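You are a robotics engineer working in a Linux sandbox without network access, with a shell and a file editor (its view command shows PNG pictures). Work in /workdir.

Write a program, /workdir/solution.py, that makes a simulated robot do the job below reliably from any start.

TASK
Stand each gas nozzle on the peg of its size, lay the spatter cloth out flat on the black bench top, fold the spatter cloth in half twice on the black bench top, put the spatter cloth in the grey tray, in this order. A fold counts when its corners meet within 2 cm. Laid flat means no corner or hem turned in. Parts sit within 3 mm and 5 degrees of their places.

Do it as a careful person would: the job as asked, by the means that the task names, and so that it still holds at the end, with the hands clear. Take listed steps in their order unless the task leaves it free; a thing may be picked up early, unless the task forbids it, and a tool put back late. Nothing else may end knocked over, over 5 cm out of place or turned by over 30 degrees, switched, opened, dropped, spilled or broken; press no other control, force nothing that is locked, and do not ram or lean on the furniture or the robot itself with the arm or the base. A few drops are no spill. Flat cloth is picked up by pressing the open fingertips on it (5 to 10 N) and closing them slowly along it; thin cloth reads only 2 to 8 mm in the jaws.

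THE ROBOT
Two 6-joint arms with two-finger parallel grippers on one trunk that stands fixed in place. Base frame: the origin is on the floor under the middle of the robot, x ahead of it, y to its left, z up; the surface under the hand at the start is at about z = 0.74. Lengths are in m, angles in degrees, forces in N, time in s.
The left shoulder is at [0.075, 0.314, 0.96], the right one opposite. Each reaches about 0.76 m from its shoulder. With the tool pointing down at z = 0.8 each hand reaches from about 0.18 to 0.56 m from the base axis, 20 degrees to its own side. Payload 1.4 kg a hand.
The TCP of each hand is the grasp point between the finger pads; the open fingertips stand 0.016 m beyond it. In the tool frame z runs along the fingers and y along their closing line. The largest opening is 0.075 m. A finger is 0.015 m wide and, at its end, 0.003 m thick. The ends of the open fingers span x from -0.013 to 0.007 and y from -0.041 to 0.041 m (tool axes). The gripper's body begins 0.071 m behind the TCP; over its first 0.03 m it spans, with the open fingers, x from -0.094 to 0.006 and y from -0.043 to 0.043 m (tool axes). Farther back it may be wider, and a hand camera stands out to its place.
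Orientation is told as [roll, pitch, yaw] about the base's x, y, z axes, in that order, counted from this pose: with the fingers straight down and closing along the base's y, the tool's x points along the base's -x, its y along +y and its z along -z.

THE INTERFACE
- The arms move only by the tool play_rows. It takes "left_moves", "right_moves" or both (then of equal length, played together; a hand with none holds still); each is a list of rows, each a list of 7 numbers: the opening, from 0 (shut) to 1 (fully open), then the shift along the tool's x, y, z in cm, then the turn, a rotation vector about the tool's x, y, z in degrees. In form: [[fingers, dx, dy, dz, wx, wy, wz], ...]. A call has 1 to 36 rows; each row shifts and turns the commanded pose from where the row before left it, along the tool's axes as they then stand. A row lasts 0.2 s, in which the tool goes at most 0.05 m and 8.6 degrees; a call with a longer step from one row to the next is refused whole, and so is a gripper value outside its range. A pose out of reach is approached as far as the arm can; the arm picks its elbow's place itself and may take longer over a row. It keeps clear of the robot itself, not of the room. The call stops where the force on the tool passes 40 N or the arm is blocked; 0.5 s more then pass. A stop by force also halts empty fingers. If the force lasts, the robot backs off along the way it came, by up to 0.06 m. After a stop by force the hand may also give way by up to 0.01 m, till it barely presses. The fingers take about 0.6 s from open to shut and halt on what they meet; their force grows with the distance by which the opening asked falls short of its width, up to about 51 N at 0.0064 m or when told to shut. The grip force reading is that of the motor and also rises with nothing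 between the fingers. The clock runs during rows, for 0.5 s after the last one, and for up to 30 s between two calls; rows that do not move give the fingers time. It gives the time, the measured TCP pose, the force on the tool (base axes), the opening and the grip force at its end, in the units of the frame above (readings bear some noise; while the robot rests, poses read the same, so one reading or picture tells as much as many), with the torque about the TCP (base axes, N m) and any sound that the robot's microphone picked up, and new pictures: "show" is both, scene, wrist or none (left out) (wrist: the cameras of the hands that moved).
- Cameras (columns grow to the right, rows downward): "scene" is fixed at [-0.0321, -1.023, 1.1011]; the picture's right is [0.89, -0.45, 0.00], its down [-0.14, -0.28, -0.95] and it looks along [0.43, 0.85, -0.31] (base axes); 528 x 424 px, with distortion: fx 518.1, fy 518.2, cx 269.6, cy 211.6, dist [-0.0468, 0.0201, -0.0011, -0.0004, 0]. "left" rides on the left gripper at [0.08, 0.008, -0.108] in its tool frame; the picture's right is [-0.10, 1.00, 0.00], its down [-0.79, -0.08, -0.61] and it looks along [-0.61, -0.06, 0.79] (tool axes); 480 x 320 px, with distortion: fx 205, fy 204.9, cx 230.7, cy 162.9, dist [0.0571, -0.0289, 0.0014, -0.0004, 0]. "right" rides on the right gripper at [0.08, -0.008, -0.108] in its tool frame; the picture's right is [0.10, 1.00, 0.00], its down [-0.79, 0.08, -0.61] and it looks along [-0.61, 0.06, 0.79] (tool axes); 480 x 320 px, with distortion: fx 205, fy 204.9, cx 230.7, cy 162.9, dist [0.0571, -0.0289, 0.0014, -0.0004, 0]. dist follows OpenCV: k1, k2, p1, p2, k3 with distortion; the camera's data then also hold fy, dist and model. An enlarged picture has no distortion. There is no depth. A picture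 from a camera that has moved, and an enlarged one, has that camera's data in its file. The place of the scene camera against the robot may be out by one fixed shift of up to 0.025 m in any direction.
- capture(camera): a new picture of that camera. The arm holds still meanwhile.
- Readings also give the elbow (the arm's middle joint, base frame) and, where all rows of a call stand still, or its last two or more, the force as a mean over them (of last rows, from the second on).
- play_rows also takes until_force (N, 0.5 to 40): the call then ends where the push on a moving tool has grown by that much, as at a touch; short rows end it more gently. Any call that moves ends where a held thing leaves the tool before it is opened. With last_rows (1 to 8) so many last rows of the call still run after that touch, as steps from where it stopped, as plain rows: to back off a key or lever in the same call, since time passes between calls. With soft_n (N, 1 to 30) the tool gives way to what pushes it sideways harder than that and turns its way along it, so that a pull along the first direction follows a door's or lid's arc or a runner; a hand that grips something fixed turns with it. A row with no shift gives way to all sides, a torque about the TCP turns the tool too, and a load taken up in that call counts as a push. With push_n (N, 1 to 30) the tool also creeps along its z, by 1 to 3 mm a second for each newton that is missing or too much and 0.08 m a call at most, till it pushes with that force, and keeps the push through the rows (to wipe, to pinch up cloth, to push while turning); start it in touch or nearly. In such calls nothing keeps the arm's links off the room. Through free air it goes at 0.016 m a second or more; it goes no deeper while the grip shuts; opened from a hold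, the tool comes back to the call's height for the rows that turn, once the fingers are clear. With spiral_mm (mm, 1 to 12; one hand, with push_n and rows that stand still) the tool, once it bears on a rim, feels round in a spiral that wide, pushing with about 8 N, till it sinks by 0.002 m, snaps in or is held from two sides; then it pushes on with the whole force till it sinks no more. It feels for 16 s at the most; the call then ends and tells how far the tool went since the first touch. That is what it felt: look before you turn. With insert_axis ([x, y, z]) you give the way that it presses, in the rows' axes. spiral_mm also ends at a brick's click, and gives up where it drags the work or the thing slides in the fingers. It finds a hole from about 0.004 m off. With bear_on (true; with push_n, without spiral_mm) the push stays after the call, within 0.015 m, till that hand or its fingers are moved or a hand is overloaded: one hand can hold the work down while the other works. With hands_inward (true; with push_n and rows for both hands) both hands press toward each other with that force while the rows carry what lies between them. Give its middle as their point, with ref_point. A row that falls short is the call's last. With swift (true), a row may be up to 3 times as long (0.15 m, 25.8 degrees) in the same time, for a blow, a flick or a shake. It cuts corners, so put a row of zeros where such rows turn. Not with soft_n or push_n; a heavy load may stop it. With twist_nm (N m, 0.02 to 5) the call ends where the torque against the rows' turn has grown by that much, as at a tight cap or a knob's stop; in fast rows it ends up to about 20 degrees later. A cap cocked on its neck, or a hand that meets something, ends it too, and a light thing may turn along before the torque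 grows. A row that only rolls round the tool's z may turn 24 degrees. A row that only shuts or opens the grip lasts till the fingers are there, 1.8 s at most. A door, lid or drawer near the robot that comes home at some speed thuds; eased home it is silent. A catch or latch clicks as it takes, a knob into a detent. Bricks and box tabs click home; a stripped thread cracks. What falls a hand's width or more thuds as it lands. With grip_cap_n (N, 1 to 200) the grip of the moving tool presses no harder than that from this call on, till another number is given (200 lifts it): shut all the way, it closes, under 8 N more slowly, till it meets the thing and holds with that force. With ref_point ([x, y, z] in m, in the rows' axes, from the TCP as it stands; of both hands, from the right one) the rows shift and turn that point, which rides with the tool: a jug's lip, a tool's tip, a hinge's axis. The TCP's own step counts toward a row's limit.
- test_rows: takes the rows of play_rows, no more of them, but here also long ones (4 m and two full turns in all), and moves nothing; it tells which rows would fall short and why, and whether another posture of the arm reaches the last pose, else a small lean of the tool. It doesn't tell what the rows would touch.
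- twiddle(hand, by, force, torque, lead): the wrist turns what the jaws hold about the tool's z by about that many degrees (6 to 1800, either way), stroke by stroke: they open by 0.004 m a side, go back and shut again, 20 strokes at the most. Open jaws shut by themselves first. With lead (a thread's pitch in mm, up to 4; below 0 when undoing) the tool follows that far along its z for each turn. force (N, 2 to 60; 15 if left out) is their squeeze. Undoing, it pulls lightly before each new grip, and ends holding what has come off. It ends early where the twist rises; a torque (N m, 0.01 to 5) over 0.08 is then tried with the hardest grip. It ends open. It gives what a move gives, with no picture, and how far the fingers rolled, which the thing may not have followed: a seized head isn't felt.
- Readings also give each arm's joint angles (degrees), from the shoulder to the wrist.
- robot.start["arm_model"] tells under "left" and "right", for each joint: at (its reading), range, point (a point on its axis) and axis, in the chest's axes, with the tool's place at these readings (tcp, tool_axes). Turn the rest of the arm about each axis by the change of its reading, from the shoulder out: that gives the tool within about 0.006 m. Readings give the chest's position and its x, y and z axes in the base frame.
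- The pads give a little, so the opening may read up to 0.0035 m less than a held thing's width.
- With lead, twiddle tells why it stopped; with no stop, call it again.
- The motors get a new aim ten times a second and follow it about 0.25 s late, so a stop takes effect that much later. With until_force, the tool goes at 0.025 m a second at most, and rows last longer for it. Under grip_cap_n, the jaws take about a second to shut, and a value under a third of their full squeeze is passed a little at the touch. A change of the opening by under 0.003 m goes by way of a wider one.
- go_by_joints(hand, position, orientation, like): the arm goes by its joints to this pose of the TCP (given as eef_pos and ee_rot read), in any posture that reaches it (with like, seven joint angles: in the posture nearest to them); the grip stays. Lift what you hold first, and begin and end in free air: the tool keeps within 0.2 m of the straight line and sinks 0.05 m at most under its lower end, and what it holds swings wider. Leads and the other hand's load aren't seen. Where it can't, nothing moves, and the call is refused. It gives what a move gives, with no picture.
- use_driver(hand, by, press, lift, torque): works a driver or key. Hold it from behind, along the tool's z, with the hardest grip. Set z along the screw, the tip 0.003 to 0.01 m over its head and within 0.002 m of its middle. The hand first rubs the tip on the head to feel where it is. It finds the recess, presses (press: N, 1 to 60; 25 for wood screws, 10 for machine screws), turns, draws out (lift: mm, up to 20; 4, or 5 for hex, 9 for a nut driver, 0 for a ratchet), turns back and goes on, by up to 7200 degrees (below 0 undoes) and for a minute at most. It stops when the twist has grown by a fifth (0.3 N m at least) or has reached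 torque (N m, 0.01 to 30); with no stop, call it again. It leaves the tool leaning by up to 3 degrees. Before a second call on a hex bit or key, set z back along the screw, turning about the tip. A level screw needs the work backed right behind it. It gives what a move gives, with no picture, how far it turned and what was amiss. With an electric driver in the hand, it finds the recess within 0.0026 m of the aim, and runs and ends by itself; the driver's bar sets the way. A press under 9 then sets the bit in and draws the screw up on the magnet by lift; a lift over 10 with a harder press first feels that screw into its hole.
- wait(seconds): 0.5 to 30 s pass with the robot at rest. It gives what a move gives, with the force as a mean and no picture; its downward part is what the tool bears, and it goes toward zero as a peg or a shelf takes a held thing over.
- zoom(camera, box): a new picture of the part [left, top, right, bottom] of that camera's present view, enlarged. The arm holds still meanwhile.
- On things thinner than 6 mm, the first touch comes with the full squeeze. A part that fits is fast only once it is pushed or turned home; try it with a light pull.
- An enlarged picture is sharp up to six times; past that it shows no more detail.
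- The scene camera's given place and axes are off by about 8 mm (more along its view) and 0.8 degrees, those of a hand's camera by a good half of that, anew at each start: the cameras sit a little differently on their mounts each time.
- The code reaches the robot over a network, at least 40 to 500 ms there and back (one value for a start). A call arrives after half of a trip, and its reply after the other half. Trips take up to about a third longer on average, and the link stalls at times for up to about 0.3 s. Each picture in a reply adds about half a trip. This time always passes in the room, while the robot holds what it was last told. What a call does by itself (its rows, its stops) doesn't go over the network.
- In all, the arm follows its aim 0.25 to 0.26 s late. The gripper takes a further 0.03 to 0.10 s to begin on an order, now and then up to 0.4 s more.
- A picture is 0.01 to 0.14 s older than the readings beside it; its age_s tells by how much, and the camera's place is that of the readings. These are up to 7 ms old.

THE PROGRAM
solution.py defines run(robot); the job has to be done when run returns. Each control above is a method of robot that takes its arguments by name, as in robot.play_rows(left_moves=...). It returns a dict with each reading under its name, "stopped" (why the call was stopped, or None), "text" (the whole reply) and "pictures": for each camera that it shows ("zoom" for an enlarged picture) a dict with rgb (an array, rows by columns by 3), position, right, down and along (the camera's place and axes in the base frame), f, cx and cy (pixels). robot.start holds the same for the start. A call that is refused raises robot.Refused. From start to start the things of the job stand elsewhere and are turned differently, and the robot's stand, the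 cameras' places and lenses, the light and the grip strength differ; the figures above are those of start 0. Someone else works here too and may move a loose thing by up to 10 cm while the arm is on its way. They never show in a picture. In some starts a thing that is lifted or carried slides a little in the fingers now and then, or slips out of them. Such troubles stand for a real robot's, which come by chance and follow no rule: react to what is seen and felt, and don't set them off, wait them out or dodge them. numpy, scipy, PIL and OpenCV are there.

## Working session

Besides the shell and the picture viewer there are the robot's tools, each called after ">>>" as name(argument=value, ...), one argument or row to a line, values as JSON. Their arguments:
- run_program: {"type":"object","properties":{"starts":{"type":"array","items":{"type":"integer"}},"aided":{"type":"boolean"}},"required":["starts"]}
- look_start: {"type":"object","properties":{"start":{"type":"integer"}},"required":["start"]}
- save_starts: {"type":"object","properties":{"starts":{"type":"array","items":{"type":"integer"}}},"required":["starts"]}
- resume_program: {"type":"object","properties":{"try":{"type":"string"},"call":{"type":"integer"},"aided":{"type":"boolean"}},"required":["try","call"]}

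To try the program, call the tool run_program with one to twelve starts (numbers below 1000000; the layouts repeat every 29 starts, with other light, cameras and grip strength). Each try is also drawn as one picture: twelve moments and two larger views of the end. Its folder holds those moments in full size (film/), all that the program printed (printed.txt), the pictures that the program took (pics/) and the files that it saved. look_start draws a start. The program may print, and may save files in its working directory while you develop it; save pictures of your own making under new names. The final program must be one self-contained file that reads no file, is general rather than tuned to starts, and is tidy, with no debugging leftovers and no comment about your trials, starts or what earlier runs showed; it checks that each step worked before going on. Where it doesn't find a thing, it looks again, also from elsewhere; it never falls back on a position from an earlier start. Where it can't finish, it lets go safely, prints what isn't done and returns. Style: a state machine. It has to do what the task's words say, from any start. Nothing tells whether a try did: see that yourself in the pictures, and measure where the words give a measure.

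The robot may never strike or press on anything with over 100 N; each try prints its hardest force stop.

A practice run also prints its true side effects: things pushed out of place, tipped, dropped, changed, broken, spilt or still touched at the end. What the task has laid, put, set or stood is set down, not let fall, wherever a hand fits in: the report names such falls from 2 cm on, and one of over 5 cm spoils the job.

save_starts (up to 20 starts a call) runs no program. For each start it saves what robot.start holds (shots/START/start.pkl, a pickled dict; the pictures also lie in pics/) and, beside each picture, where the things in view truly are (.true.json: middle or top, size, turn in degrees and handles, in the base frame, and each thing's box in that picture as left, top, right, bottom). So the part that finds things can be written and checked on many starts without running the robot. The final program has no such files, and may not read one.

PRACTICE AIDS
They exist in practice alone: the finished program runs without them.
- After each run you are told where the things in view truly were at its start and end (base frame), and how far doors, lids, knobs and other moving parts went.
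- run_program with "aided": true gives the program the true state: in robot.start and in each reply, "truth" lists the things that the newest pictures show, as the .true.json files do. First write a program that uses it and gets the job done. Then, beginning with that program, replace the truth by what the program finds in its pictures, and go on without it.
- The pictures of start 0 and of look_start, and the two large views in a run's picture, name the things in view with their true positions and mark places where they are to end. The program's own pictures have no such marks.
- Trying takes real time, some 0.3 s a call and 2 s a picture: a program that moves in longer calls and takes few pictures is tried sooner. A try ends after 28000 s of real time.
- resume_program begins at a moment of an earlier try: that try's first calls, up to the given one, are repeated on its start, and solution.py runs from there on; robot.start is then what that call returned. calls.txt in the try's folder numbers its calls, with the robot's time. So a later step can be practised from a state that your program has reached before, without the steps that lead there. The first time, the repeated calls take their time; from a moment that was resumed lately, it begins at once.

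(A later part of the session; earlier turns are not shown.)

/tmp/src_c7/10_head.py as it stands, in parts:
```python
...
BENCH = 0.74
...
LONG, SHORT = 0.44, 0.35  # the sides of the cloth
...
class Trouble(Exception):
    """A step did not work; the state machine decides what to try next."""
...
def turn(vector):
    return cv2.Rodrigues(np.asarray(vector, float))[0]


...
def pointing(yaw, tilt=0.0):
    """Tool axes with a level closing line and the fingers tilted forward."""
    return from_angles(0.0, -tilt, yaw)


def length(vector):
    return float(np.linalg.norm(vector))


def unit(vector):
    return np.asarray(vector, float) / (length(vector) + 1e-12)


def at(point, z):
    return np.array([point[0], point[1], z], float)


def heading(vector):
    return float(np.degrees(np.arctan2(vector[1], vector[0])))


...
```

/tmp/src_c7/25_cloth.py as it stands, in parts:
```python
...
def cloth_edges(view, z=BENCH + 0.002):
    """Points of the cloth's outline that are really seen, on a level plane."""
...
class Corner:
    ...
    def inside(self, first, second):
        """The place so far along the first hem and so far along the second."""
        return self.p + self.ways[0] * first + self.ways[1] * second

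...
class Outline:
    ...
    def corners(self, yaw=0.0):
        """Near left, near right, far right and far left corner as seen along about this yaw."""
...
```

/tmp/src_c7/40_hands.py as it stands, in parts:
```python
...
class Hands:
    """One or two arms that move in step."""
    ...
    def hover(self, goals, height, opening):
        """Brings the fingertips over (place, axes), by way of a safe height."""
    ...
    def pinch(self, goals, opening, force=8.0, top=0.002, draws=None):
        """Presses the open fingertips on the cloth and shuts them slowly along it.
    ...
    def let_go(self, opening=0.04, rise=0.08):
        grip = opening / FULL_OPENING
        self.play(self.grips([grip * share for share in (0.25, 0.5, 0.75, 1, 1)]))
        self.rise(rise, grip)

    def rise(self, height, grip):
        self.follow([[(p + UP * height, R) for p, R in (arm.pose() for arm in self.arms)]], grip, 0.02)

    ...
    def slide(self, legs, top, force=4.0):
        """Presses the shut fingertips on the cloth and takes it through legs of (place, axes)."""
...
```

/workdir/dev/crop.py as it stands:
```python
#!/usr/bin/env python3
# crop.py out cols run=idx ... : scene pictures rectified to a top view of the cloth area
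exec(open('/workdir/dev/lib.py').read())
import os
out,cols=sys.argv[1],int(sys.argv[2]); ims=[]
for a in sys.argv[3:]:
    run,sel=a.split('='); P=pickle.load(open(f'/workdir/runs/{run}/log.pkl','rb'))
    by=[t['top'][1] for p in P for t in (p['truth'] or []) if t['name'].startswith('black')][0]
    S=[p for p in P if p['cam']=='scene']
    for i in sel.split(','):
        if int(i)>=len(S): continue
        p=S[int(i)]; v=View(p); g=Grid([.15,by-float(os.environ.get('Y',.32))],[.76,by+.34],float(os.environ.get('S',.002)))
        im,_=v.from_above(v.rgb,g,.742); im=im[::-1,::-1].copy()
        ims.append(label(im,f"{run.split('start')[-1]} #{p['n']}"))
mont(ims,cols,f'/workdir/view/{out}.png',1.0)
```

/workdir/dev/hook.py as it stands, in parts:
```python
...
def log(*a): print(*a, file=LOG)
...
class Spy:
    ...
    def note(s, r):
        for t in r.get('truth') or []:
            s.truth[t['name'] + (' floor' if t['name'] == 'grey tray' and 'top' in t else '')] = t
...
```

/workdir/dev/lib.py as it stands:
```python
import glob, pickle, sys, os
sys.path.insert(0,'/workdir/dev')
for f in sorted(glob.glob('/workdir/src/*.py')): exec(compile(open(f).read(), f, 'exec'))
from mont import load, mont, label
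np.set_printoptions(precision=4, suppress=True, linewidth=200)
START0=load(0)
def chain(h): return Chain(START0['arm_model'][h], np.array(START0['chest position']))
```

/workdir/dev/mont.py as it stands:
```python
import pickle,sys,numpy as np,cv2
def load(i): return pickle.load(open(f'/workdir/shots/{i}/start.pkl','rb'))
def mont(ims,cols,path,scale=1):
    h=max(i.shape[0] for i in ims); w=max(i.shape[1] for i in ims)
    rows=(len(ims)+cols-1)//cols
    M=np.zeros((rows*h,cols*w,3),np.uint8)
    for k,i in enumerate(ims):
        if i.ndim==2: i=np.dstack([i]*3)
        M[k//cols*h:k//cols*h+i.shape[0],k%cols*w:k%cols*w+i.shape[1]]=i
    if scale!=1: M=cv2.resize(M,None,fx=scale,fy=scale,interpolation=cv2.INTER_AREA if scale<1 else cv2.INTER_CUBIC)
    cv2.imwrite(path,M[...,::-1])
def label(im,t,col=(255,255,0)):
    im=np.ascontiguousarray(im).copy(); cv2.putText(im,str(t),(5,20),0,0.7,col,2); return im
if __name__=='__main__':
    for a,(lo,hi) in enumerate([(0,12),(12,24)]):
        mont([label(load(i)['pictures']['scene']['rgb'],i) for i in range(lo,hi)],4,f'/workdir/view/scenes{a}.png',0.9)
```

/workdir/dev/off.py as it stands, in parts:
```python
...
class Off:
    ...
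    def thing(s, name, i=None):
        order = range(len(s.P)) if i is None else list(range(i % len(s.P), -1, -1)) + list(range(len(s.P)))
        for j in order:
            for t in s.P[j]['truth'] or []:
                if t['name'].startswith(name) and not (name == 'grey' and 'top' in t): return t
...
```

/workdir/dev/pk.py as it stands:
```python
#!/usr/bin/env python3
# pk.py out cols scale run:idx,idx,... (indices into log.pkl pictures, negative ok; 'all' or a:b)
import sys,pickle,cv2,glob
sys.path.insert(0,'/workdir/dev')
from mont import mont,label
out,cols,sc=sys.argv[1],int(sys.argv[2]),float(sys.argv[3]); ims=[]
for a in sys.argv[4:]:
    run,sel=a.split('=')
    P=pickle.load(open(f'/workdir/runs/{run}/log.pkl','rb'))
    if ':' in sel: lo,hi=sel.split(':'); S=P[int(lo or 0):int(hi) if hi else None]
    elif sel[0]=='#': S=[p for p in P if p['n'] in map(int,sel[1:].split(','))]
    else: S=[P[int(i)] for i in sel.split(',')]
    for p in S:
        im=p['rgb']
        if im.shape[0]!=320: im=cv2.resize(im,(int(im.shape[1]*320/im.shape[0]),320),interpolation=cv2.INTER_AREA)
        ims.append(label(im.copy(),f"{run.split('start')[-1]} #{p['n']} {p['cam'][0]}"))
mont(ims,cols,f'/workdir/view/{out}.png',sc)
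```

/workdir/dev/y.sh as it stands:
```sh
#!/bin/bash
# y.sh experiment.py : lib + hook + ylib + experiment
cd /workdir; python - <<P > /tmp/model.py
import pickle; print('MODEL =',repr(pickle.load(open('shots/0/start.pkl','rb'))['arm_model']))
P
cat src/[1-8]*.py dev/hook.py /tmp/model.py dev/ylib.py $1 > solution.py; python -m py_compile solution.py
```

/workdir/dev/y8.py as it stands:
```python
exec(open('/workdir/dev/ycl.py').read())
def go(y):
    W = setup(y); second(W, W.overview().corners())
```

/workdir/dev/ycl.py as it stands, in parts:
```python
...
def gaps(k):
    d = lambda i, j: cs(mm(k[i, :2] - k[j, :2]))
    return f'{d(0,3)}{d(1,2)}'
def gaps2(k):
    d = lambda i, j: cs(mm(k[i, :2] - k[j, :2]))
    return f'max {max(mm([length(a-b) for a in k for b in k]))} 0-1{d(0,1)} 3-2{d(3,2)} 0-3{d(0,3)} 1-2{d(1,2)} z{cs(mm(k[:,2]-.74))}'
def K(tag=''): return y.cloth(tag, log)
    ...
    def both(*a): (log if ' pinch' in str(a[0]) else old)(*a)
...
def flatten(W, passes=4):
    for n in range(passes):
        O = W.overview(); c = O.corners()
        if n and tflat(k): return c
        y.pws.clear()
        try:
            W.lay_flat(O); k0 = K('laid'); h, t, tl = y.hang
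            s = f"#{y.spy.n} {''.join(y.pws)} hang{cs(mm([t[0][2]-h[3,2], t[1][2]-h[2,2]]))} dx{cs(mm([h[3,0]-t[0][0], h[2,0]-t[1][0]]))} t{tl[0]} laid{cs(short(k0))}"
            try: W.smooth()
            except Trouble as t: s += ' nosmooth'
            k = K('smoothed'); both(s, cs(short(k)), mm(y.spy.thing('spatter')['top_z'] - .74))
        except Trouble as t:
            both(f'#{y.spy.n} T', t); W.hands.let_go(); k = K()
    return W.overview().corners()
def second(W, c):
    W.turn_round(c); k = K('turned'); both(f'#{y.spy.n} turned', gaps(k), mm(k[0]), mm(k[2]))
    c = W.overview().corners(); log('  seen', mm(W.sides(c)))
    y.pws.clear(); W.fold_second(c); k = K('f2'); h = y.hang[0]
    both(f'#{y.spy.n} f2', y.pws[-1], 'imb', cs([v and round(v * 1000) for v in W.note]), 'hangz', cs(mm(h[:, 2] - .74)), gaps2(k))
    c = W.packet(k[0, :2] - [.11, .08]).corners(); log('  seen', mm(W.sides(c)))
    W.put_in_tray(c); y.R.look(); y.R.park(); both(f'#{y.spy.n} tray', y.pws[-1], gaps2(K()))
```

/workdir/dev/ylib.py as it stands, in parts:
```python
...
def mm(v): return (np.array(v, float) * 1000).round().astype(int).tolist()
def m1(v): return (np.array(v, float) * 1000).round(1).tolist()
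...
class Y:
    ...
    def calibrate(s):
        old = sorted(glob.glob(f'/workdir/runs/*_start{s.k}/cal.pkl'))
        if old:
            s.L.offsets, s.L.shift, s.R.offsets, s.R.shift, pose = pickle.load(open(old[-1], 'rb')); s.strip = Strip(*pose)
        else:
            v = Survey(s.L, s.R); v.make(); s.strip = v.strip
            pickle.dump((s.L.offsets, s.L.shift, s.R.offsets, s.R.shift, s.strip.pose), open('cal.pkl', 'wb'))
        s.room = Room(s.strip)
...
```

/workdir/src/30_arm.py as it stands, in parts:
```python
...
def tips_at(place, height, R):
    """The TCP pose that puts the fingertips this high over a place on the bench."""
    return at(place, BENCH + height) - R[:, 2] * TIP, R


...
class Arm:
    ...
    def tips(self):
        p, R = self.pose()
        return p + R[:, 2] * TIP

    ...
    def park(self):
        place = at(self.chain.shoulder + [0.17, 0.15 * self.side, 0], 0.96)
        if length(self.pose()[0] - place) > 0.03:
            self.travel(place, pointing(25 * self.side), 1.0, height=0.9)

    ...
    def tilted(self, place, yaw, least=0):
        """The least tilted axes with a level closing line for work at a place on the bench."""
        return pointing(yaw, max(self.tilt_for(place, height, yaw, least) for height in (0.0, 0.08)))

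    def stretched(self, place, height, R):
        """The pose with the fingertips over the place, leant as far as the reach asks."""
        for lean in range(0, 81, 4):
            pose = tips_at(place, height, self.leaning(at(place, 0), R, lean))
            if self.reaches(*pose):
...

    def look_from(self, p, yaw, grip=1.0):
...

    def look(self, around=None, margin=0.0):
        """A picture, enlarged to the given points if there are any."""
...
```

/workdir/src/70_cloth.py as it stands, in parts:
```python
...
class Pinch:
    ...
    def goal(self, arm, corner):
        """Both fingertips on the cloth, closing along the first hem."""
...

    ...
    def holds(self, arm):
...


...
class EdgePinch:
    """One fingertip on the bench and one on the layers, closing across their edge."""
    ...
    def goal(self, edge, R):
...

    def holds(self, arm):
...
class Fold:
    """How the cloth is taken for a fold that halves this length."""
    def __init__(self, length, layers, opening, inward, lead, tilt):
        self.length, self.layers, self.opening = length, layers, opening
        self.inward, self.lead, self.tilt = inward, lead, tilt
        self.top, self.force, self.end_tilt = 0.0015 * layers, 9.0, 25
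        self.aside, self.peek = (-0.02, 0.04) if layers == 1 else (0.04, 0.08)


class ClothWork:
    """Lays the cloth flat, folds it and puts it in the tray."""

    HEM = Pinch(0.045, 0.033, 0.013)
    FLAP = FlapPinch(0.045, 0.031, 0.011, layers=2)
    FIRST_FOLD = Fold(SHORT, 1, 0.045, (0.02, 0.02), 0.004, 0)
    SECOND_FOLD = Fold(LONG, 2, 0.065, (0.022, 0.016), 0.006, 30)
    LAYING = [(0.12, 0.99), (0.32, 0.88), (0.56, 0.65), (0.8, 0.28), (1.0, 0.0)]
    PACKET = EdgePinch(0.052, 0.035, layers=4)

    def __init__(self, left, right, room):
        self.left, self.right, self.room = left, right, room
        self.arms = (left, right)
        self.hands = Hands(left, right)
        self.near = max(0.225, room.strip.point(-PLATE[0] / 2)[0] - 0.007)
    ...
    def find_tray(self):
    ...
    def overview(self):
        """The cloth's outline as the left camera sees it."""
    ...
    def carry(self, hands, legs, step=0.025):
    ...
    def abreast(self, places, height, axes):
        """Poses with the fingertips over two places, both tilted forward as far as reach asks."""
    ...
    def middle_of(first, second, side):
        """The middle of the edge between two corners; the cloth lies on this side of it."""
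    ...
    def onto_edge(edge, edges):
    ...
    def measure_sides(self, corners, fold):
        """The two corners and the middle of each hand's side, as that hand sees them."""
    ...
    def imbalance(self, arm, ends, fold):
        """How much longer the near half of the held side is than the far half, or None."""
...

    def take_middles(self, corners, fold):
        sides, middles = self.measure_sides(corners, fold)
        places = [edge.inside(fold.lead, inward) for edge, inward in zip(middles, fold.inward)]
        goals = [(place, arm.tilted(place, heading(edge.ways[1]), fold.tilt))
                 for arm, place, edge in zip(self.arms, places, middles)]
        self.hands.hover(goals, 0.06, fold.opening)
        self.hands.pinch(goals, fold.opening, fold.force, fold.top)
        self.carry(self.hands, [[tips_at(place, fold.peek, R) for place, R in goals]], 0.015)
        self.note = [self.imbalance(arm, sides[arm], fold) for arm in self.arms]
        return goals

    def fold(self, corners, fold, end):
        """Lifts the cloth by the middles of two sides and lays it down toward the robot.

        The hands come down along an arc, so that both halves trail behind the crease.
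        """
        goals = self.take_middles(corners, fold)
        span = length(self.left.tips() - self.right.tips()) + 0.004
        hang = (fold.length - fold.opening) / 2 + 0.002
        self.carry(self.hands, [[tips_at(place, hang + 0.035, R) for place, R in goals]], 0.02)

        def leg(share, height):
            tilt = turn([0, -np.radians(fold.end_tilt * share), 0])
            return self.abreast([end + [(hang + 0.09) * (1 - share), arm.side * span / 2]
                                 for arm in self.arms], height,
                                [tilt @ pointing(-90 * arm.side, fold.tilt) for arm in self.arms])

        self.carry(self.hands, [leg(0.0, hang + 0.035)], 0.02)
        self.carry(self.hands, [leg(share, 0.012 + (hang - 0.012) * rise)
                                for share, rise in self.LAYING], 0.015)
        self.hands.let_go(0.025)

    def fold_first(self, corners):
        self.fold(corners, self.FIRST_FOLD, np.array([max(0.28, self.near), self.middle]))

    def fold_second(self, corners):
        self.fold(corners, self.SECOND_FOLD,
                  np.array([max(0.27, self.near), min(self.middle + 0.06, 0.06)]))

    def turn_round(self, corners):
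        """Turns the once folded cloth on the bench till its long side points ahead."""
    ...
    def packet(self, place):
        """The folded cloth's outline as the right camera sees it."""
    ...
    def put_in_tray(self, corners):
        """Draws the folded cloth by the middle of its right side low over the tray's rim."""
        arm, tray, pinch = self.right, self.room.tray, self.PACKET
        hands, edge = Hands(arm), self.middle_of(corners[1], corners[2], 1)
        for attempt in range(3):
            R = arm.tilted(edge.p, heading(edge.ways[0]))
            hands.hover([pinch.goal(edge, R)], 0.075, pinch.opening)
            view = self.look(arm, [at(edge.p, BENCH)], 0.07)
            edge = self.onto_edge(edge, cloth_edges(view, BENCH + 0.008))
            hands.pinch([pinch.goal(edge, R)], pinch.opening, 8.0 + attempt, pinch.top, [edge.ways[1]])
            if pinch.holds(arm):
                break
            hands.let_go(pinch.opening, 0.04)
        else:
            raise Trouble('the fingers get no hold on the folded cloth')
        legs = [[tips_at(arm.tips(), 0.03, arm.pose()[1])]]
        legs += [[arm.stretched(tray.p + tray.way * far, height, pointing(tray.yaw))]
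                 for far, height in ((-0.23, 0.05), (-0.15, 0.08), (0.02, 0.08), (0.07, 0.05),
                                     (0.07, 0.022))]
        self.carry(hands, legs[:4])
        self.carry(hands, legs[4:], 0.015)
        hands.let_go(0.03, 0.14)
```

```bash
cd /workdir; python dev/pk.py a 3 0.9 046_start24=#22,26,37,38,53,54,56,65,69; python - <<'E'
import pickle
P=pickle.load(open('runs/046_start24/log.pkl','rb'))
E
grep "^#55 " runs/046_start24/log.txt | cut -c230-; grep -A8 "^#1[5-9] " runs/045_start24/log.txt | cut -c1-160 | head -12
```

```text
and out of reach, approached as far as the arm can': 'row 8 (row 8: joint 4 at its end (1 is at the shoulder); short by 0.015 m and 0.0 degrees)'}
#15 t=187.5 capture {'camera': 'right'}
#16 t=189.1 play_rows {'right_moves': 2} | r [0.3782, -0.0043, 0.8063] [2.4, -1.2, -0.1] F[-0.6, 0.0, 0.1] w0.075 0.1
#17 t=190.6 play_rows {'right_moves': 3} | r [0.3741, -0.0084, 0.7741] [2.0, -0.6, -0.1] F[0.0, 0.3, -0.6] w0.075 0.0
#18 t=191.8 play_rows {'right_moves': 1} | r [0.3729, -0.0095, 0.7712] [1.7, -0.3, -0.1] F[-2.6, -2.3, -0.1] w0.075 0.1
#19 t=195.0 play_rows {'right_moves': 12} | r [0.3761, -0.0082, 0.7582] [1.7, -0.6, -0.2] F[-0.6, 1.9, 7.7] w0.075 0.1
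#20 t=196.5 play_rows {'right_moves': 3} | r [0.3759, -0.008, 0.7581] [1.4, -0.5, -0.1] F[-0.7, 0.8, 7.5] w0.075 0.0
#21 t=198.0 play_rows {'right_moves': 3} | r [0.3758, -0.0077, 0.7579] [1.1, -0.2, -0.1] F[-1.7, 0.0, 6.0] w0.075 0.2
#22 t=205.6 play_rows {'right_moves': 19} | r [0.376, -0.0087, 0.758] [0.5, 0.0, -0.2] F[0.1, 0.5, 8.5] w0.0116 50.0
#23 t=207.1 play_rows {'right_moves': 3} | r [0.375, -0.007, 0.76] [0.8, 0.1, -0.3] F[1.0, 0.5, 3.2] w0.0111 50.1
#23 pinch [('r', 11.1)]
   tips off [[0, 1, 0]]
#24 t=207.1 capture {'camera': 'right'}
```

View /workdir/view/a.png

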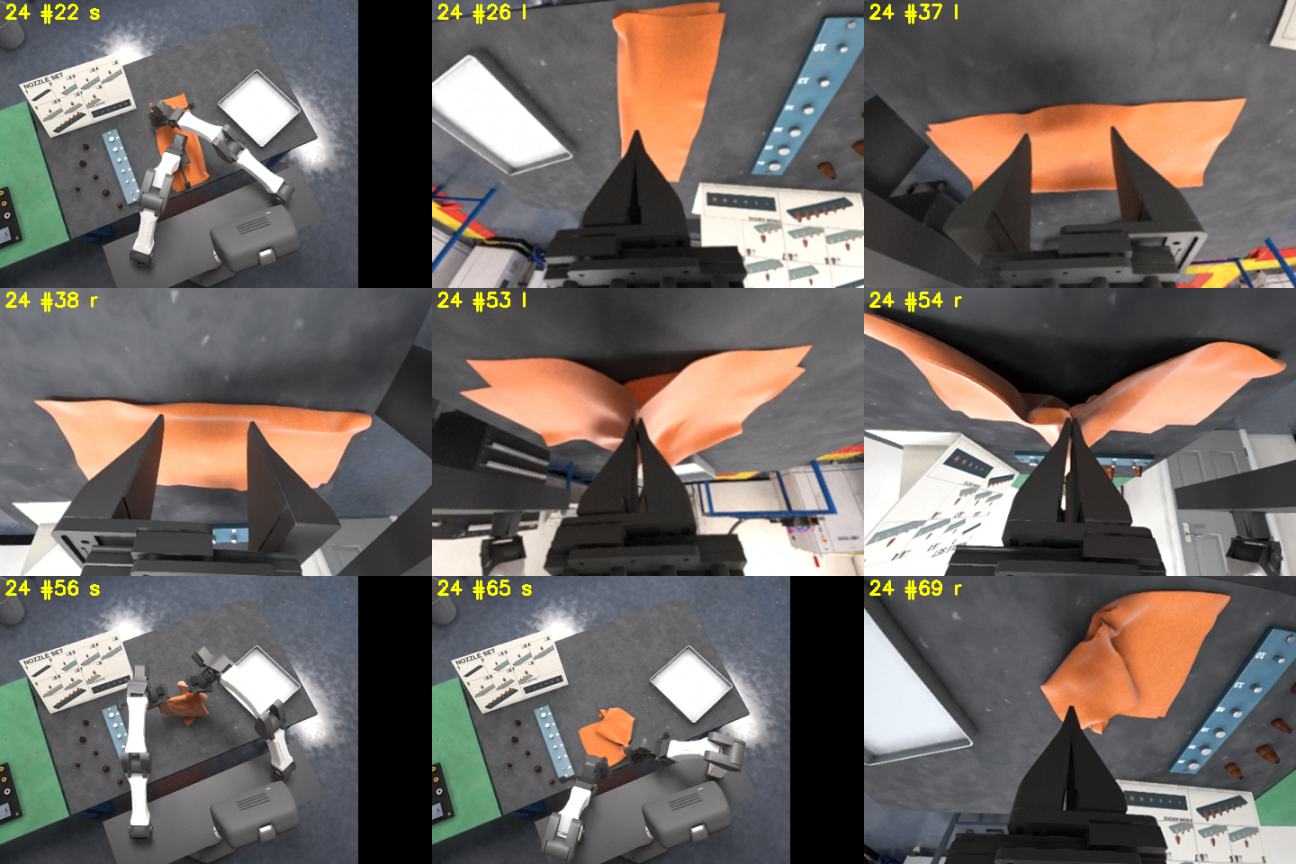

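```bash
cd /workdir; cat > dev/y9.py <<'E'
exec(open('/workdir/dev/ycl.py').read())
def go(y):
    y.calibrate(); W = ClothWork(y.L, y.R, y.room); H = W.hands
    def edge_x(arm, yy, far):
        E = cloth_edges(arm.look()); E = E[np.abs(E[:, 1] - yy) < .025]; E = E[(E[:, 0] > .38) == far]
        return np.median(E[:, 0]) if len(E) else (.46 if far else .285)
    for n, (op, f, t, yy) in enumerate([(.075, 8, 0, .13), (.075, 20, 0, .13), (.075, 20, 30, .08), (.05, 20, 0, .08), (.075, 12, 20, .15)]):
        far = [n % 2 == 0, n % 2 == 1]; ys = [-.01 + yy, -.01 - yy]
        H.hover([([.45 if fr else .31, v], pointing(0, t)) for fr, v in zip(far, ys)], .11, op)
        xs = [edge_x(a, v + .045 * a.side, fr) + (-.022 if fr else .012) for a, v, fr in zip(H.arms, ys, far)]
        if t: xs = [max(x, .3) for x in xs]
        goals = [(np.array([x, v]), pointing(0, t)) for x, v in zip(xs, ys)]
        H.hover(goals, .05, op); both(op, f, t, 'far', far, mm(xs)); H.pinch(goals, op, f, .003)
        H.rise(.02, 0); [a.look() for a in H.arms]; both('  ', [m1(a.width) for a in H.arms], gaps(K())); H.rise(-.02, 0); H.let_go(.05, .05)
        k = K(); e = (k[0, 1] + k[1, 1]) / 2; d = (k[0, 1] - k[1, 1]) / 2
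        H.slide([[([.38, e + a.side * v], pointing(0)) for a in H.arms] for v in (d - .025, .2)], .003, 3); both('  smoothed', gaps(K()))
    H.slide([[([.38, e + a.side * v], pointing(0)) for a in H.arms] for v in (.09, .075, .06)], .003, 4); both('  hump', gaps(K()), y.spy.thing('spatter')['top_z'])
    y.R.park(); y.L.look_from([.33, e, .92], 0); K()
E
dev/y.sh dev/y9.py
```

```text
(no output)
```

>>> resume_program(
  try="044_start24",
  call=90,
  aided=true,
)

```text
start 24: the program ran to its end; ended at 443 s after 167 calls; force stops 0; side effects: none; picture: runs/047_start24/film.png
truly, at the start (base frame, m): ten millimetre gas nozzle middle [0.445, 0.476, 0.756], turned -54.0 degrees; thirteen millimetre gas nozzle middle [0.465, 0.385, 0.758], turned 42.0 degrees; sixteen millimetre gas nozzle middle [0.304, 0.328, 0.759], turned -142.0 degrees; nineteen millimetre gas nozzle middle [0.616, 0.382, 0.761], turned 107.0 degrees; twenty-two millimetre gas nozzle middle [0.546, 0.419, 0.762], turned 110.0 degrees; twenty-five millimetre gas nozzle middle [0.381, 0.366, 0.763], turned -153.0 degrees; spatter cloth middle [0.501, -0.042, 0.745], its own corners [[0.464, -0.07, 0.744], [0.352, -0.252, 0.741], [0.384, -0.123, 0.742], [0.686, 0.163, 0.765]], 52% lying open; black bench top top [0.6, -0.03, 0.74], turned -90.0 degrees; grey tray top [0.484, -0.429, 0.744], turned -70.0 degrees; grey tray middle [0.484, -0.429, 0.757], turned -70.0 degrees; wide bush middle [0.445, 0.79, 0.757], turned -90.0 degrees
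truly, at the end (base frame, m): ten millimetre gas nozzle middle [0.445, 0.476, 0.756], turned -54.0 degrees; thirteen millimetre gas nozzle middle [0.465, 0.385, 0.758], turned 42.0 degrees; sixteen millimetre gas nozzle middle [0.304, 0.328, 0.759], turned -142.0 degrees; nineteen millimetre gas nozzle middle [0.616, 0.382, 0.761], turned 107.0 degrees; twenty-two millimetre gas nozzle middle [0.546, 0.419, 0.762], turned 110.0 degrees; twenty-five millimetre gas nozzle middle [0.381, 0.366, 0.763], turned -153.0 degrees; spatter cloth middle [0.425, -0.007, 0.743], its own corners [[0.526, 0.206, 0.742], [0.468, -0.22, 0.741], [0.47, -0.233, 0.744], [0.55, 0.179, 0.741]], 53% lying open; black bench top top [0.6, -0.03, 0.74], turned -90.0 degrees; grey tray top [0.484, -0.429, 0.744], turned -70.0 degrees; grey tray middle [0.484, -0.429, 0.757], turned -70.0 degrees
0.075 8 0 far [True, False] [443, 294]
#13 pinch [('l', 12.1), ('r', 6.3)]
   [11.9, 6.1] [-6,15][-4,4]
  smoothed [-8,13][-4,6]
0.075 20 0 far [False, True] [296, 434]
#40 pinch [('l', 9.4), ('r', 3.7)]
   [8.8, 3.7] [-29,22][-7,0]
  smoothed [-29,22][-8,2]
0.075 20 30 far [True, False] [449, 300]
#75 pinch [('l', 3.1), ('r', 0.0)]
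   [3.1, 0.0] [-18,56][-5,8]
  smoothed [-29,41][-4,12]
0.05 20 0 far [False, True] [354, 467]
#103 pinch [('l', 1.9), ('r', 2.0)]
   [1.9, 2.0] [-33,46][-5,13]
  smoothed [-33,42][-4,12]
0.075 12 20 far [True, False] [439, 306]
#138 pinch [('l', 3.1), ('r', 0.0)]
   [3.1, 0.0] [-12,-6][-2,13]
  smoothed [-22,28][-2,13]
  hump [-24,27][-2,13] 0.761
real 854
```

```bash
cd /workdir; python - <<'E'
import pickle
P=pickle.load(open('runs/047_start24/log.pkl','rb'))
print(' '.join(f"{p['n']}{p['cam'][0]}" for p in P))
E
python dev/pk.py a 4 0.75 047_start24=#15,16,42,43,77,78,140,141
```

```text
1l 2r 4l 5r 15l 16r 17s 21s 29s 31l 32r 42l 43r 44s 48s 56s 58l 59r 77l 78r 79s 83s 91s 93l 94r 105l 106r 107s 111s 119s 121l 122r 140l 141r 142s 146s 154s 163s 166l 167s
```

View /workdir/view/a.png

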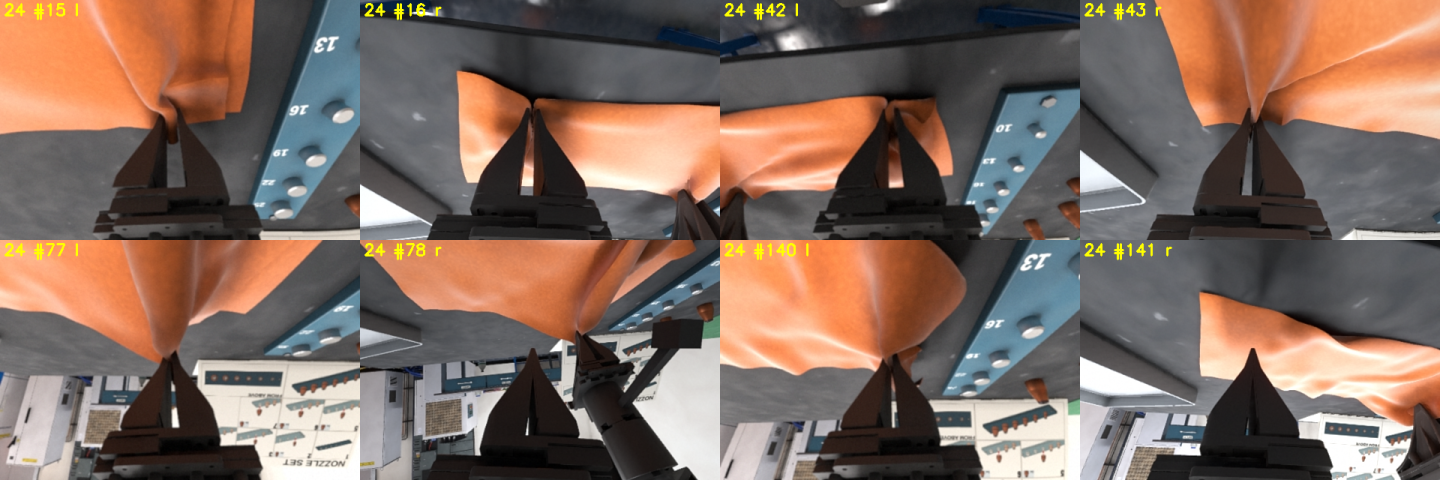

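```bash
cd /workdir; python - <<'E'
s=open('src/70_cloth.py').read()
a=s.index("    def take_middles("); b=s.index("    def fold_first(")
s=s[:a]+'''    def take_middles(self, corners, fold):
        """Pinches up a ridge at the middle of each side; gives the places."""
        sides, middles = self.measure_sides(corners, fold)
        places = [edge.inside(fold.lead, inward) for edge, inward in zip(middles, fold.inward)]
        yaws = [heading(edge.ways[1]) for edge in middles]
        goals = [(place, arm.tilted(place, yaw)) for arm, place, yaw in zip(self.arms, places, yaws)]
        if not fold.tilt:
            self.hands.hover(goals, 0.06, fold.opening)
            self.hands.pinch(goals, fold.opening, fold.force, fold.top)
            self.carry(self.hands, [[tips_at(place, fold.peek, R) for place, R in goals]], 0.015)
            self.note = [self.imbalance(arm, sides[arm], fold) for arm in self.arms]
            return places
        left, right = Hands(self.left), Hands(self.right)
        right.hover([(middles[1].inside(0, -0.05), pointing(yaws[1], 20))], 0.1, fold.opening)
        left.hover(goals[:1], 0.06, fold.opening)
        left.pinch(goals[:1], fold.opening, fold.force, fold.top)
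        self.carry(left, [[tips_at(places[0], 0.05, goals[0][1])]], 0.015)
        self.note = [self.imbalance(self.left, sides[self.left], fold)]
        self.carry(left, [[tips_at(places[0], 0.025, pointing(yaws[0], 40))]], 0.015)
        right.hover(goals[1:], 0.07, fold.opening)
        edge = self.onto_edge(middles[1], cloth_edges(self.look(self.right), BENCH + 0.008))
        self.note.append(length(edge.p - middles[1].p))
        places[1] = edge.inside(fold.lead, fold.inward[1])
        right.pinch([(places[1], goals[1][1])], fold.opening, fold.force, fold.top)
        return places

    def fold(self, corners, fold, end):
        """Lifts the cloth by the middles of two sides and lays it down toward the robot.

        The hands come down along an arc, so that both halves trail behind the crease.
        """
        places = self.take_middles(corners, fold)
        span = length(self.left.tips()[:2] - self.right.tips()[:2]) + 0.004
        hang = (fold.length - fold.opening) / 2 + 0.002
        axes = [pointing(heading(places[1] - places[0]) + half, fold.tilt) for half in (0, 180)]
        self.carry(self.hands, [self.abreast(places, height, axes) for height in (0.07, hang + 0.03)], 0.02)

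        def leg(share, height):
            tilt = turn([0, -np.radians(fold.end_tilt * share), 0])
            return self.abreast([end + [(hang + 0.09) * (1 - share), arm.side * span / 2]
                                 for arm in self.arms], height,
                                [tilt @ pointing(-90 * arm.side, fold.tilt) for arm in self.arms])

        self.carry(self.hands, [leg(0.0, hang + 0.03)], 0.02)
        self.carry(self.hands, [leg(share, 0.012 + (hang - 0.012) * rise)
                                for share, rise in self.LAYING], 0.015)
        self.hands.let_go(0.025)

'''+s[b:]
s=s.replace("Fold(LONG, 2, 0.065, (0.022, 0.016), 0.006, 30)","Fold(LONG, 2, 0.075, (0.024, 0.013), 0.006, 25)").replace("0.0015 * layers, 9.0, 25","0.0015 * layers, 8.0, 25")
open('src/70_cloth.py','w').write(s)
s=open('dev/ycl.py').read()
s=s.replace("f2', y.pws[-1],","f2', y.pws,")
open('dev/ycl.py','w').write(s)
E
dev/y.sh dev/y8.py
```

```text
(no output)
```

>>> resume_program(
  try="044_start24",
  call=90,
  aided=true,
)

```text
start 24: the program ran to its end; ended at 349 s after 103 calls; force stops 0; side effects: none; picture: runs/048_start24/film.png
truly, at the start (base frame, m): ten millimetre gas nozzle middle [0.445, 0.476, 0.756], turned -54.0 degrees; thirteen millimetre gas nozzle middle [0.465, 0.385, 0.758], turned 42.0 degrees; sixteen millimetre gas nozzle middle [0.304, 0.328, 0.759], turned -142.0 degrees; nineteen millimetre gas nozzle middle [0.616, 0.382, 0.761], turned 107.0 degrees; twenty-two millimetre gas nozzle middle [0.546, 0.419, 0.762], turned 110.0 degrees; twenty-five millimetre gas nozzle middle [0.381, 0.366, 0.763], turned -153.0 degrees; spatter cloth middle [0.501, -0.042, 0.745], its own corners [[0.464, -0.07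, 0.744], [0.352, -0.252, 0.741], [0.384, -0.123, 0.742], [0.686, 0.163, 0.765]], 52% lying open; black bench top top [0.6, -0.03, 0.74], turned -90.0 degrees; grey tray top [0.484, -0.429, 0.744], turned -70.0 degrees; grey tray middle [0.484, -0.429, 0.757], turned -70.0 degrees; wide bush middle [0.445, 0.79, 0.757], turned -90.0 degrees
truly, at the end (base frame, m): ten millimetre gas nozzle middle [0.445, 0.476, 0.756], turned -54.0 degrees; thirteen millimetre gas nozzle middle [0.465, 0.385, 0.758], turned 42.0 degrees; sixteen millimetre gas nozzle middle [0.304, 0.328, 0.759], turned -142.0 degrees; nineteen millimetre gas nozzle middle [0.616, 0.382, 0.761], turned 107.0 degrees; twenty-two millimetre gas nozzle middle [0.546, 0.419, 0.762], turned 110.0 degrees; twenty-five millimetre gas nozzle middle [0.381, 0.366, 0.763], turned -153.0 degrees; spatter cloth middle [0.489, -0.357, 0.761], its own corners [[0.407, -0.177, 0.755], [0.597, -0.369, 0.745], [0.6, -0.344, 0.745], [0.351, -0.195, 0.76]], 31% lying open; black bench top top [0.6, -0.03, 0.74], turned -90.0 degrees; grey tray top [0.484, -0.429, 0.744], turned -70.0 degrees; grey tray middle [0.484, -0.429, 0.757], turned -70.0 degrees; wide bush middle [0.445, 0.79, 0.757], turned -90.0 degrees
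#22 turned [-13,-12][-10,-6] [264, 68, 741] [714, 57, 743]
#78 f2 ['[11.7]', '[3.6]'] imb [None,12] hangz [5,37,36,16] max 104 0-1[19,-23] 3-2[0,-26] 0-3[31,-73] 1-2[12,-76] z[1,11,1,2]
#102 tray [10.7] max 302 0-1[-190,192] 3-2[-249,149] 0-3[56,18] 1-2[-3,-25] z[15,5,5,20]
real 453
```

```bash
cd /workdir; python - <<'E'
import pickle
P=pickle.load(open('runs/048_start24/log.pkl','rb'))
print(' '.join(f"{p['n']}{p['cam'][0]}" for p in P))
E
python dev/pk.py a 4 0.8 048_start24=-19,-17,-16,-15,-13,-12,-11,-10,-9,-6,-4,-2
```

```text
1l 2r 5r 8l 9l 22s 26l 27l 29l 30l 32l 33l 35l 36l 38l 39r 53l 56r 69s 71s 73l 74r 75s 78s 81r 82r 84r 95r 96s 99r 103s
```

View /workdir/view/a.png

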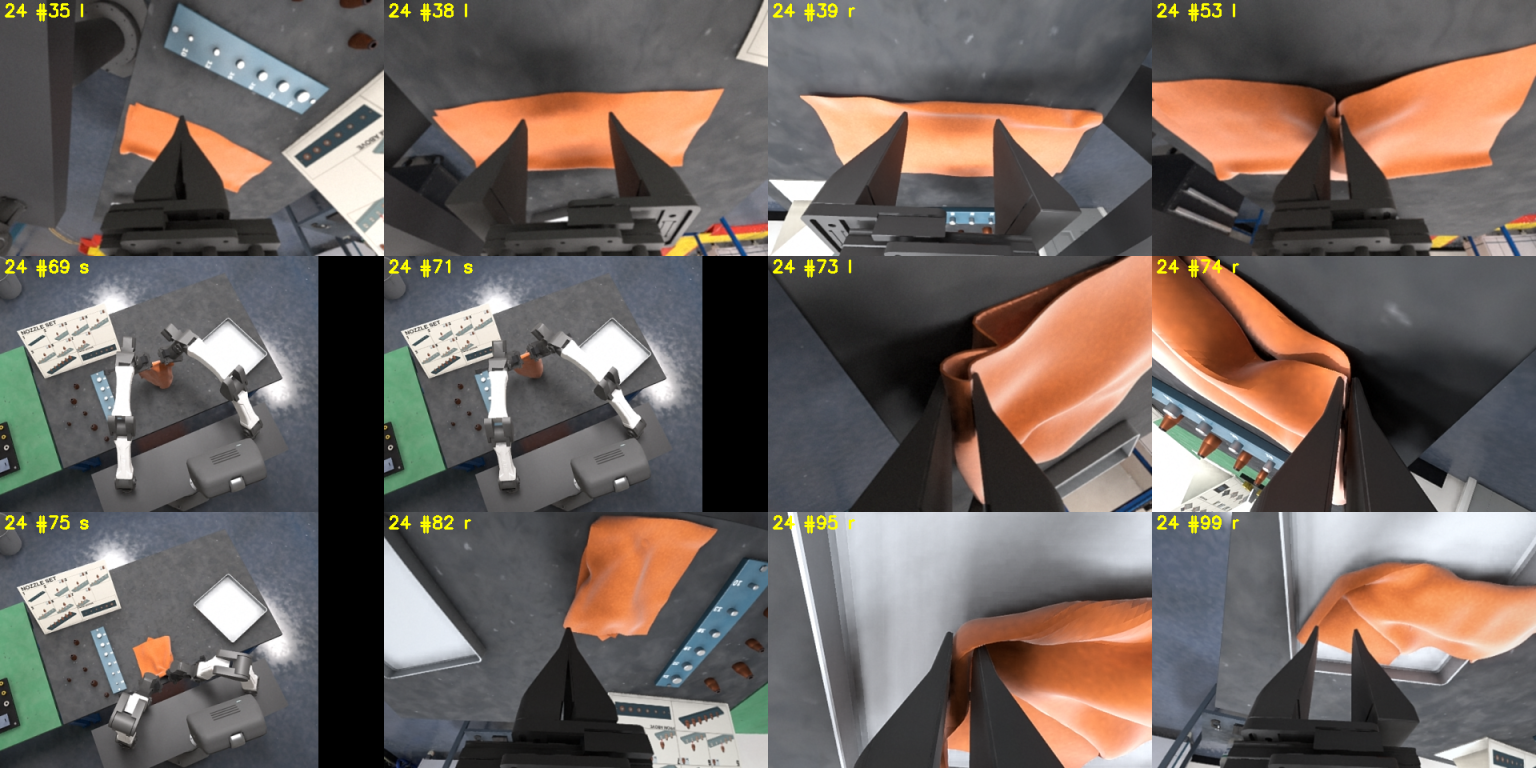

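```bash
cd /workdir; sed -n '/^#52 /,/^#79 /p' runs/048_start24/log.txt | grep -v capture | cut -c1-230 | grep -v "^#\(5[89]\|6[0-4]\)"; S=.0008 Y=.12 python dev/crop.py a 3 048_start24=2,4,5; python - <<'E'
import cv2
im=cv2.imread('/workdir/view/a.png'); print(im.shape)
E
```

```text
#52 t=255.0 play_rows {'left_moves': 4} | l [0.4964, 0.0678, 0.7953] [-1.3, -8.0, -89.4] F[-0.8, -0.6, -0.9] w0.0117 48.5
#54 t=257.4 play_rows {'left_moves': 5} | l [0.5014, 0.0692, 0.7836] [-1.3, -38.3, -89.1] F[2.2, -1.1, 0.2] w0.0117 48.6
#55 t=259.4 play_rows {'right_moves': 6} | r [0.4877, -0.0917, 0.8374] [-0.5, -1.9, 85.1] F[-1.6, -1.0, -0.9] w0.075 0.0
#57 t=261.2 play_rows {'right_moves': 2} | r [0.4901, -0.0798, 0.8049] [-0.4, -1.8, 85.2] F[-4.2, -2.3, 0.1] w0.075 0.2
#65 t=273.9 play_rows {'right_moves': 3} | r [0.4853, -0.078, 0.7574] [-0.6, -0.8, 84.9] F[-3.0, -2.5, 6.7] w0.075 0.1
#66 t=279.9 play_rows {'right_moves': 19} | r [0.4862, -0.0785, 0.7573] [-0.7, -0.7, 84.9] F[-0.7, -0.7, 7.2] w0.0036 50.0
#67 t=281.4 play_rows {'right_moves': 3} | r [0.4871, -0.0794, 0.7594] [-1.2, -0.8, 85.0] F[2.2, 1.5, 1.5] w0.0036 50.0
#67 pinch [('r', 3.6)]
   tips off [[-3, -2, -1]]
#68 t=284.6 play_rows {'left_moves': 12, 'right_moves': 12} | l [0.4992, 0.0697, 0.9774] [5.6, -24.9, -94.4] F[-2.0, 0.2, -1.0] w0.0117 48.6 | r [0.4861, -0.0865, 0.9666] [-4.2, -26.5, 86.9] F[4.8, 2.8, 0.5] w0.0036 50.1
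#69 hang sides [51, 57, 42, 53] c0 [472, -13, 1] 0.08 252
   corners [[472, -13, 741], [512, 6, 766], [515, 60, 783], [494, 29, 764]]
  hang [[497, 57, 960], [484, -85, 945]] [27, 26]
#70 t=286.9 play_rows {'left_moves': 5, 'right_moves': 5} | l [0.5561, 0.1205, 0.9677] [20.3, -22.7, -95.5] F[4.1, -1.8, 0.2] w0.0116 48.3 | r [0.5534, -0.0354, 0.9852] [-22.5, -25.0, 98.8] F[-5.2, -1.0, -2.2] w0.0036 50.1
#71 hang sides [38, 52, 32, 47] c0 [516, 16, 5] 0.08 265
   corners [[516, 16, 745], [529, 31, 777], [551, 78, 776], [538, 56, 756]]
  hang [[558, 108, 951], [556, -34, 962]] [31, 32]
#72 t=293.6 play_rows {'left_moves': 26, 'right_moves': 26} | l [0.2876, 0.127, 0.7742] [27.4, -22.2, -97.5] F[-0.1, -0.3, 1.1] w0.0116 47.9 | r [0.2925, -0.0281, 0.7712] [-28.3, -25.0, 102.0] F[0.4, 0.1, 1.5] w0.0036 50.2
#73 t=293.6 zoom {'camera': 'left', 'box': [105, 68, 351, 233]}
#74 t=293.6 zoom {'camera': 'right', 'box': [98, 62, 357, 235]}
#75 held sides [49, 73, 24, 79] c0 [504, 29, 1] 0.25 51
   corners [[504, 29, 741], [468, 56, 760], [480, 125, 741], [473, 102, 742]]
#76 t=302.2 play_rows {'left_moves': 5, 'right_moves': 5} | l [0.2855, 0.1288, 0.7724] [27.4, -21.9, -97.3] F[-0.1, 0.1, 1.0] w0.0247 0.1 | r [0.2916, -0.0303, 0.7695] [-28.3, -24.7, 101.9] F[-1.1, -0.5, 1.2] w0.025 0.0
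#77 t=303.8 play_rows {'left_moves': 4, 'right_moves': 4} | l [0.2829, 0.1312, 0.8455] [26.8, -21.5, -97.2] F[0.5, 0.7, -0.6] w0.0247 0.0 | r [0.2903, -0.0354, 0.8443] [-27.5, -24.0, 101.4] F[0.1, 0.4, -1.5] w0.025 0.1
#78 f2 max 104 0-1 [19, -23] 3-2 [0, -26] 0-3 [31, -73] 1-2 [12, -76] 0.28 37
   corners [[504, 29, 741], [485, 52, 751], [473, 128, 741], [473, 102, 742]]
#78 f2 ['[11.7]', '[3.6]'] imb [None,12] hangz [5,37,36,16] max 104 0-1[19,-23] 3-2[0,-26] 0-3[31,-73] 1-2[12,-76] z[1,11,1,2]
#79 t=308.9 play_rows {'left_moves': 19} | l [0.2308, 0.451, 0.9638] [2.2, -0.3, 27.7] F[-1.0, -1.6, -1.3] w0.075 0.1
(763, 1728, 3)
```

View /workdir/view/a.png

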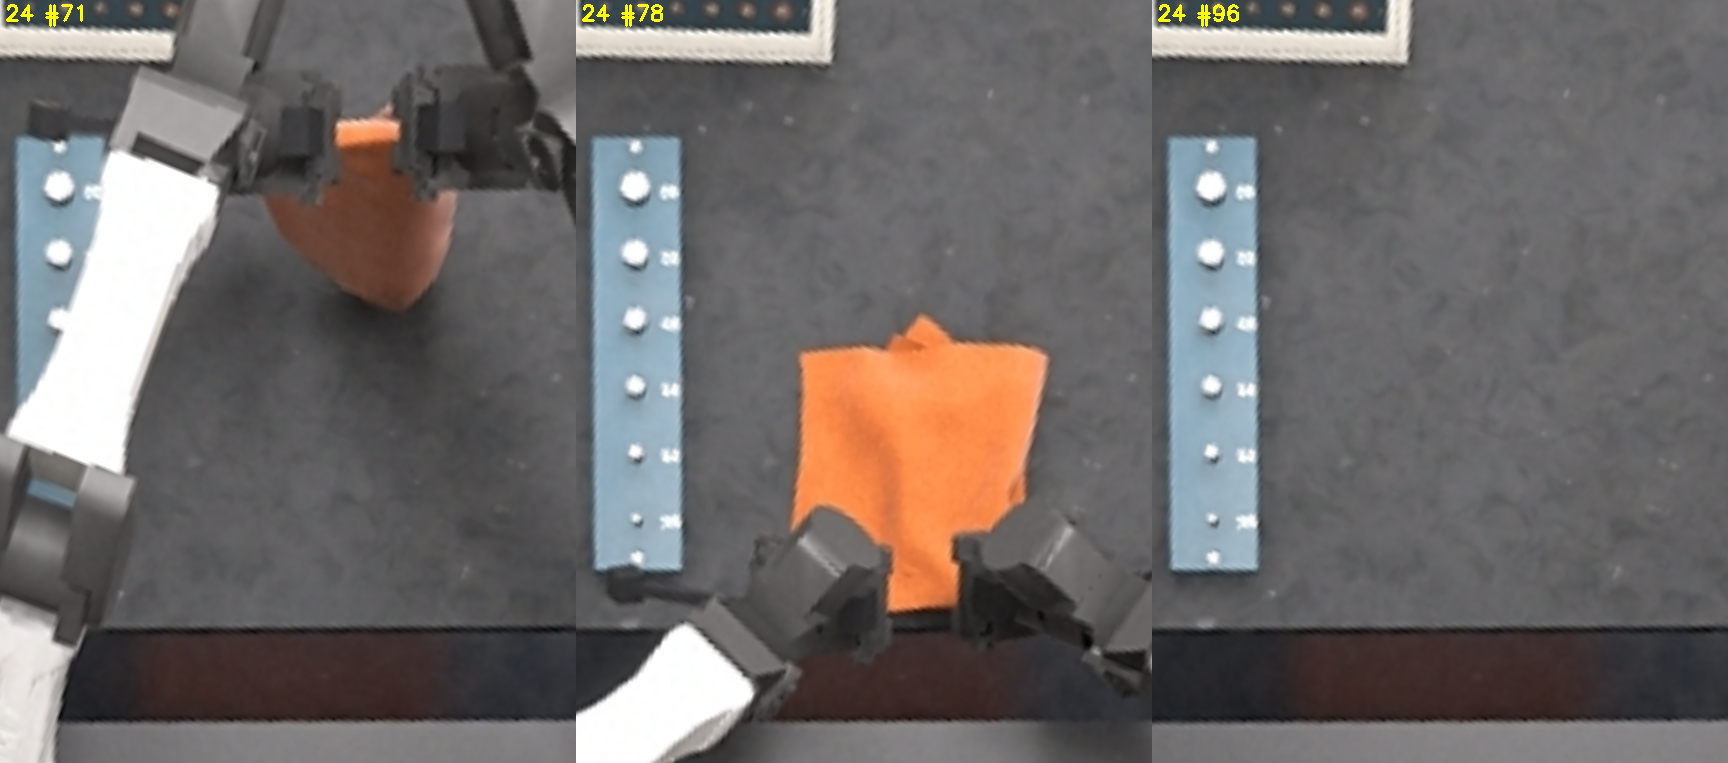

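```bash
cd /workdir; sed -n 108,113p dev/xlib.py; grep -h "fold2(" dev/x1[3-6].py | head -3; grep -h "variant(" dev/x1[4-6].py | head -4; cat > dev/y10.py <<'E'
exec(open('/workdir/dev/ycl.py').read())
def variant(tag, options):
    f = f'/workdir/dev/var_{tag}.txt'; n = int(open(f).read()) if os.path.exists(f) else 0
    open(f, 'w').write(str(n + 1)); both('variant', options[n % len(options)]); return options[n % len(options)]
def edge_take(W, arm, edge, pinch, z):
    hands = Hands(arm)
    for attempt in range(3):
        R = arm.tilted(edge.p, heading(edge.ways[0]))
        hands.hover([pinch.goal(edge, R)], 0.075, pinch.opening)
        edge = W.onto_edge(edge, cloth_edges(W.look(arm, [at(edge.p, BENCH)], 0.07), BENCH + z))
        hands.pinch([pinch.goal(edge, R)], pinch.opening, 8.0 + attempt, pinch.top, [edge.ways[1]])
        if pinch.holds(arm): return edge, R
        hands.let_go(pinch.opening, 0.04)
    raise Trouble('no hold')
def go(y):
    h, draw, share = variant('y10', [(.045, 0, .5), (.085, 0, .5), (.06, .15, .5)])
    y.calibrate(); W = ClothWork(y.L, y.R, y.room); W.find_tray(); arm = y.R; H = Hands(arm)
    c = W.overview().corners(); y.L.park()
    edge = W.middle_of(c[1], c[2], 1); goal = W.middle_of(c[0], c[3], -1); way = unit(goal.p - edge.p); total = length(goal.p - edge.p)
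    pinch = EdgePinch(.048, .032, 2); pinch.holds = lambda a: a.width > .004
    edge, R = edge_take(W, arm, edge, pinch, .003); arm.look(); both('gripped', gaps(K()))
    t0 = arm.tips()[:2]; P = lambda s, z: [arm.stretched(t0 + way * s, z, R)]
    if draw:
        H.go([P(-.005, .04), P(-.03, .07), P(-draw, .07)], 0, .02); K('drawn')
    else: H.go([P(.005, .02), P(.04, h)], 0, .015)
    end = total - 2 * pinch.bite + .008 - draw - (.02 if draw else 0)
    H.go([P(end * .5 - draw / 2, h)], 0, .02); K('half'); arm.look()
    H.go([P(end - .05, h), P(end - .02, (h + .02) / 2), P(end, .018)], 0, .02); both('held', gaps2(K())); arm.look()
    H.let_go(.03, .1); arm.look(); arm.park(); k = K(); both('f2', gaps2(k), mm(y.spy.thing('spatter')['top_z'] - .74))
    c = W.packet(k[0, :2] - [.09, .11]).corners(); both('  seen', mm(W.sides(c)))
    W.put_in_tray(c); y.R.look(); y.R.park(); both(f'#{y.spy.n} tray', gaps2(K()))
E
sed -i 's/((-0.23, 0.05), (-0.15, 0.08), (0.02, 0.08), (0.07, 0.05),/((-0.23, 0.05), (-0.15, 0.08), (0.03, 0.08), (0.085, 0.05),/; s/(0.07, 0.022))\]/(0.085, 0.022))]/' src/70_cloth.py; dev/y.sh dev/y10.py
```

```text
def variant(tag, options):
    os.makedirs(f'/workdir/dev/var/{tag}', exist_ok=True)
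    for k in range(99):
        try: os.mkdir(f'/workdir/dev/var/{tag}/{k}'); break
        except FileExistsError: pass
    both('variant', k, options[k % len(options)]); return options[k % len(options)]
    c = fold2(x, c, .04, .03, .04, .025, .18, V[0])
```

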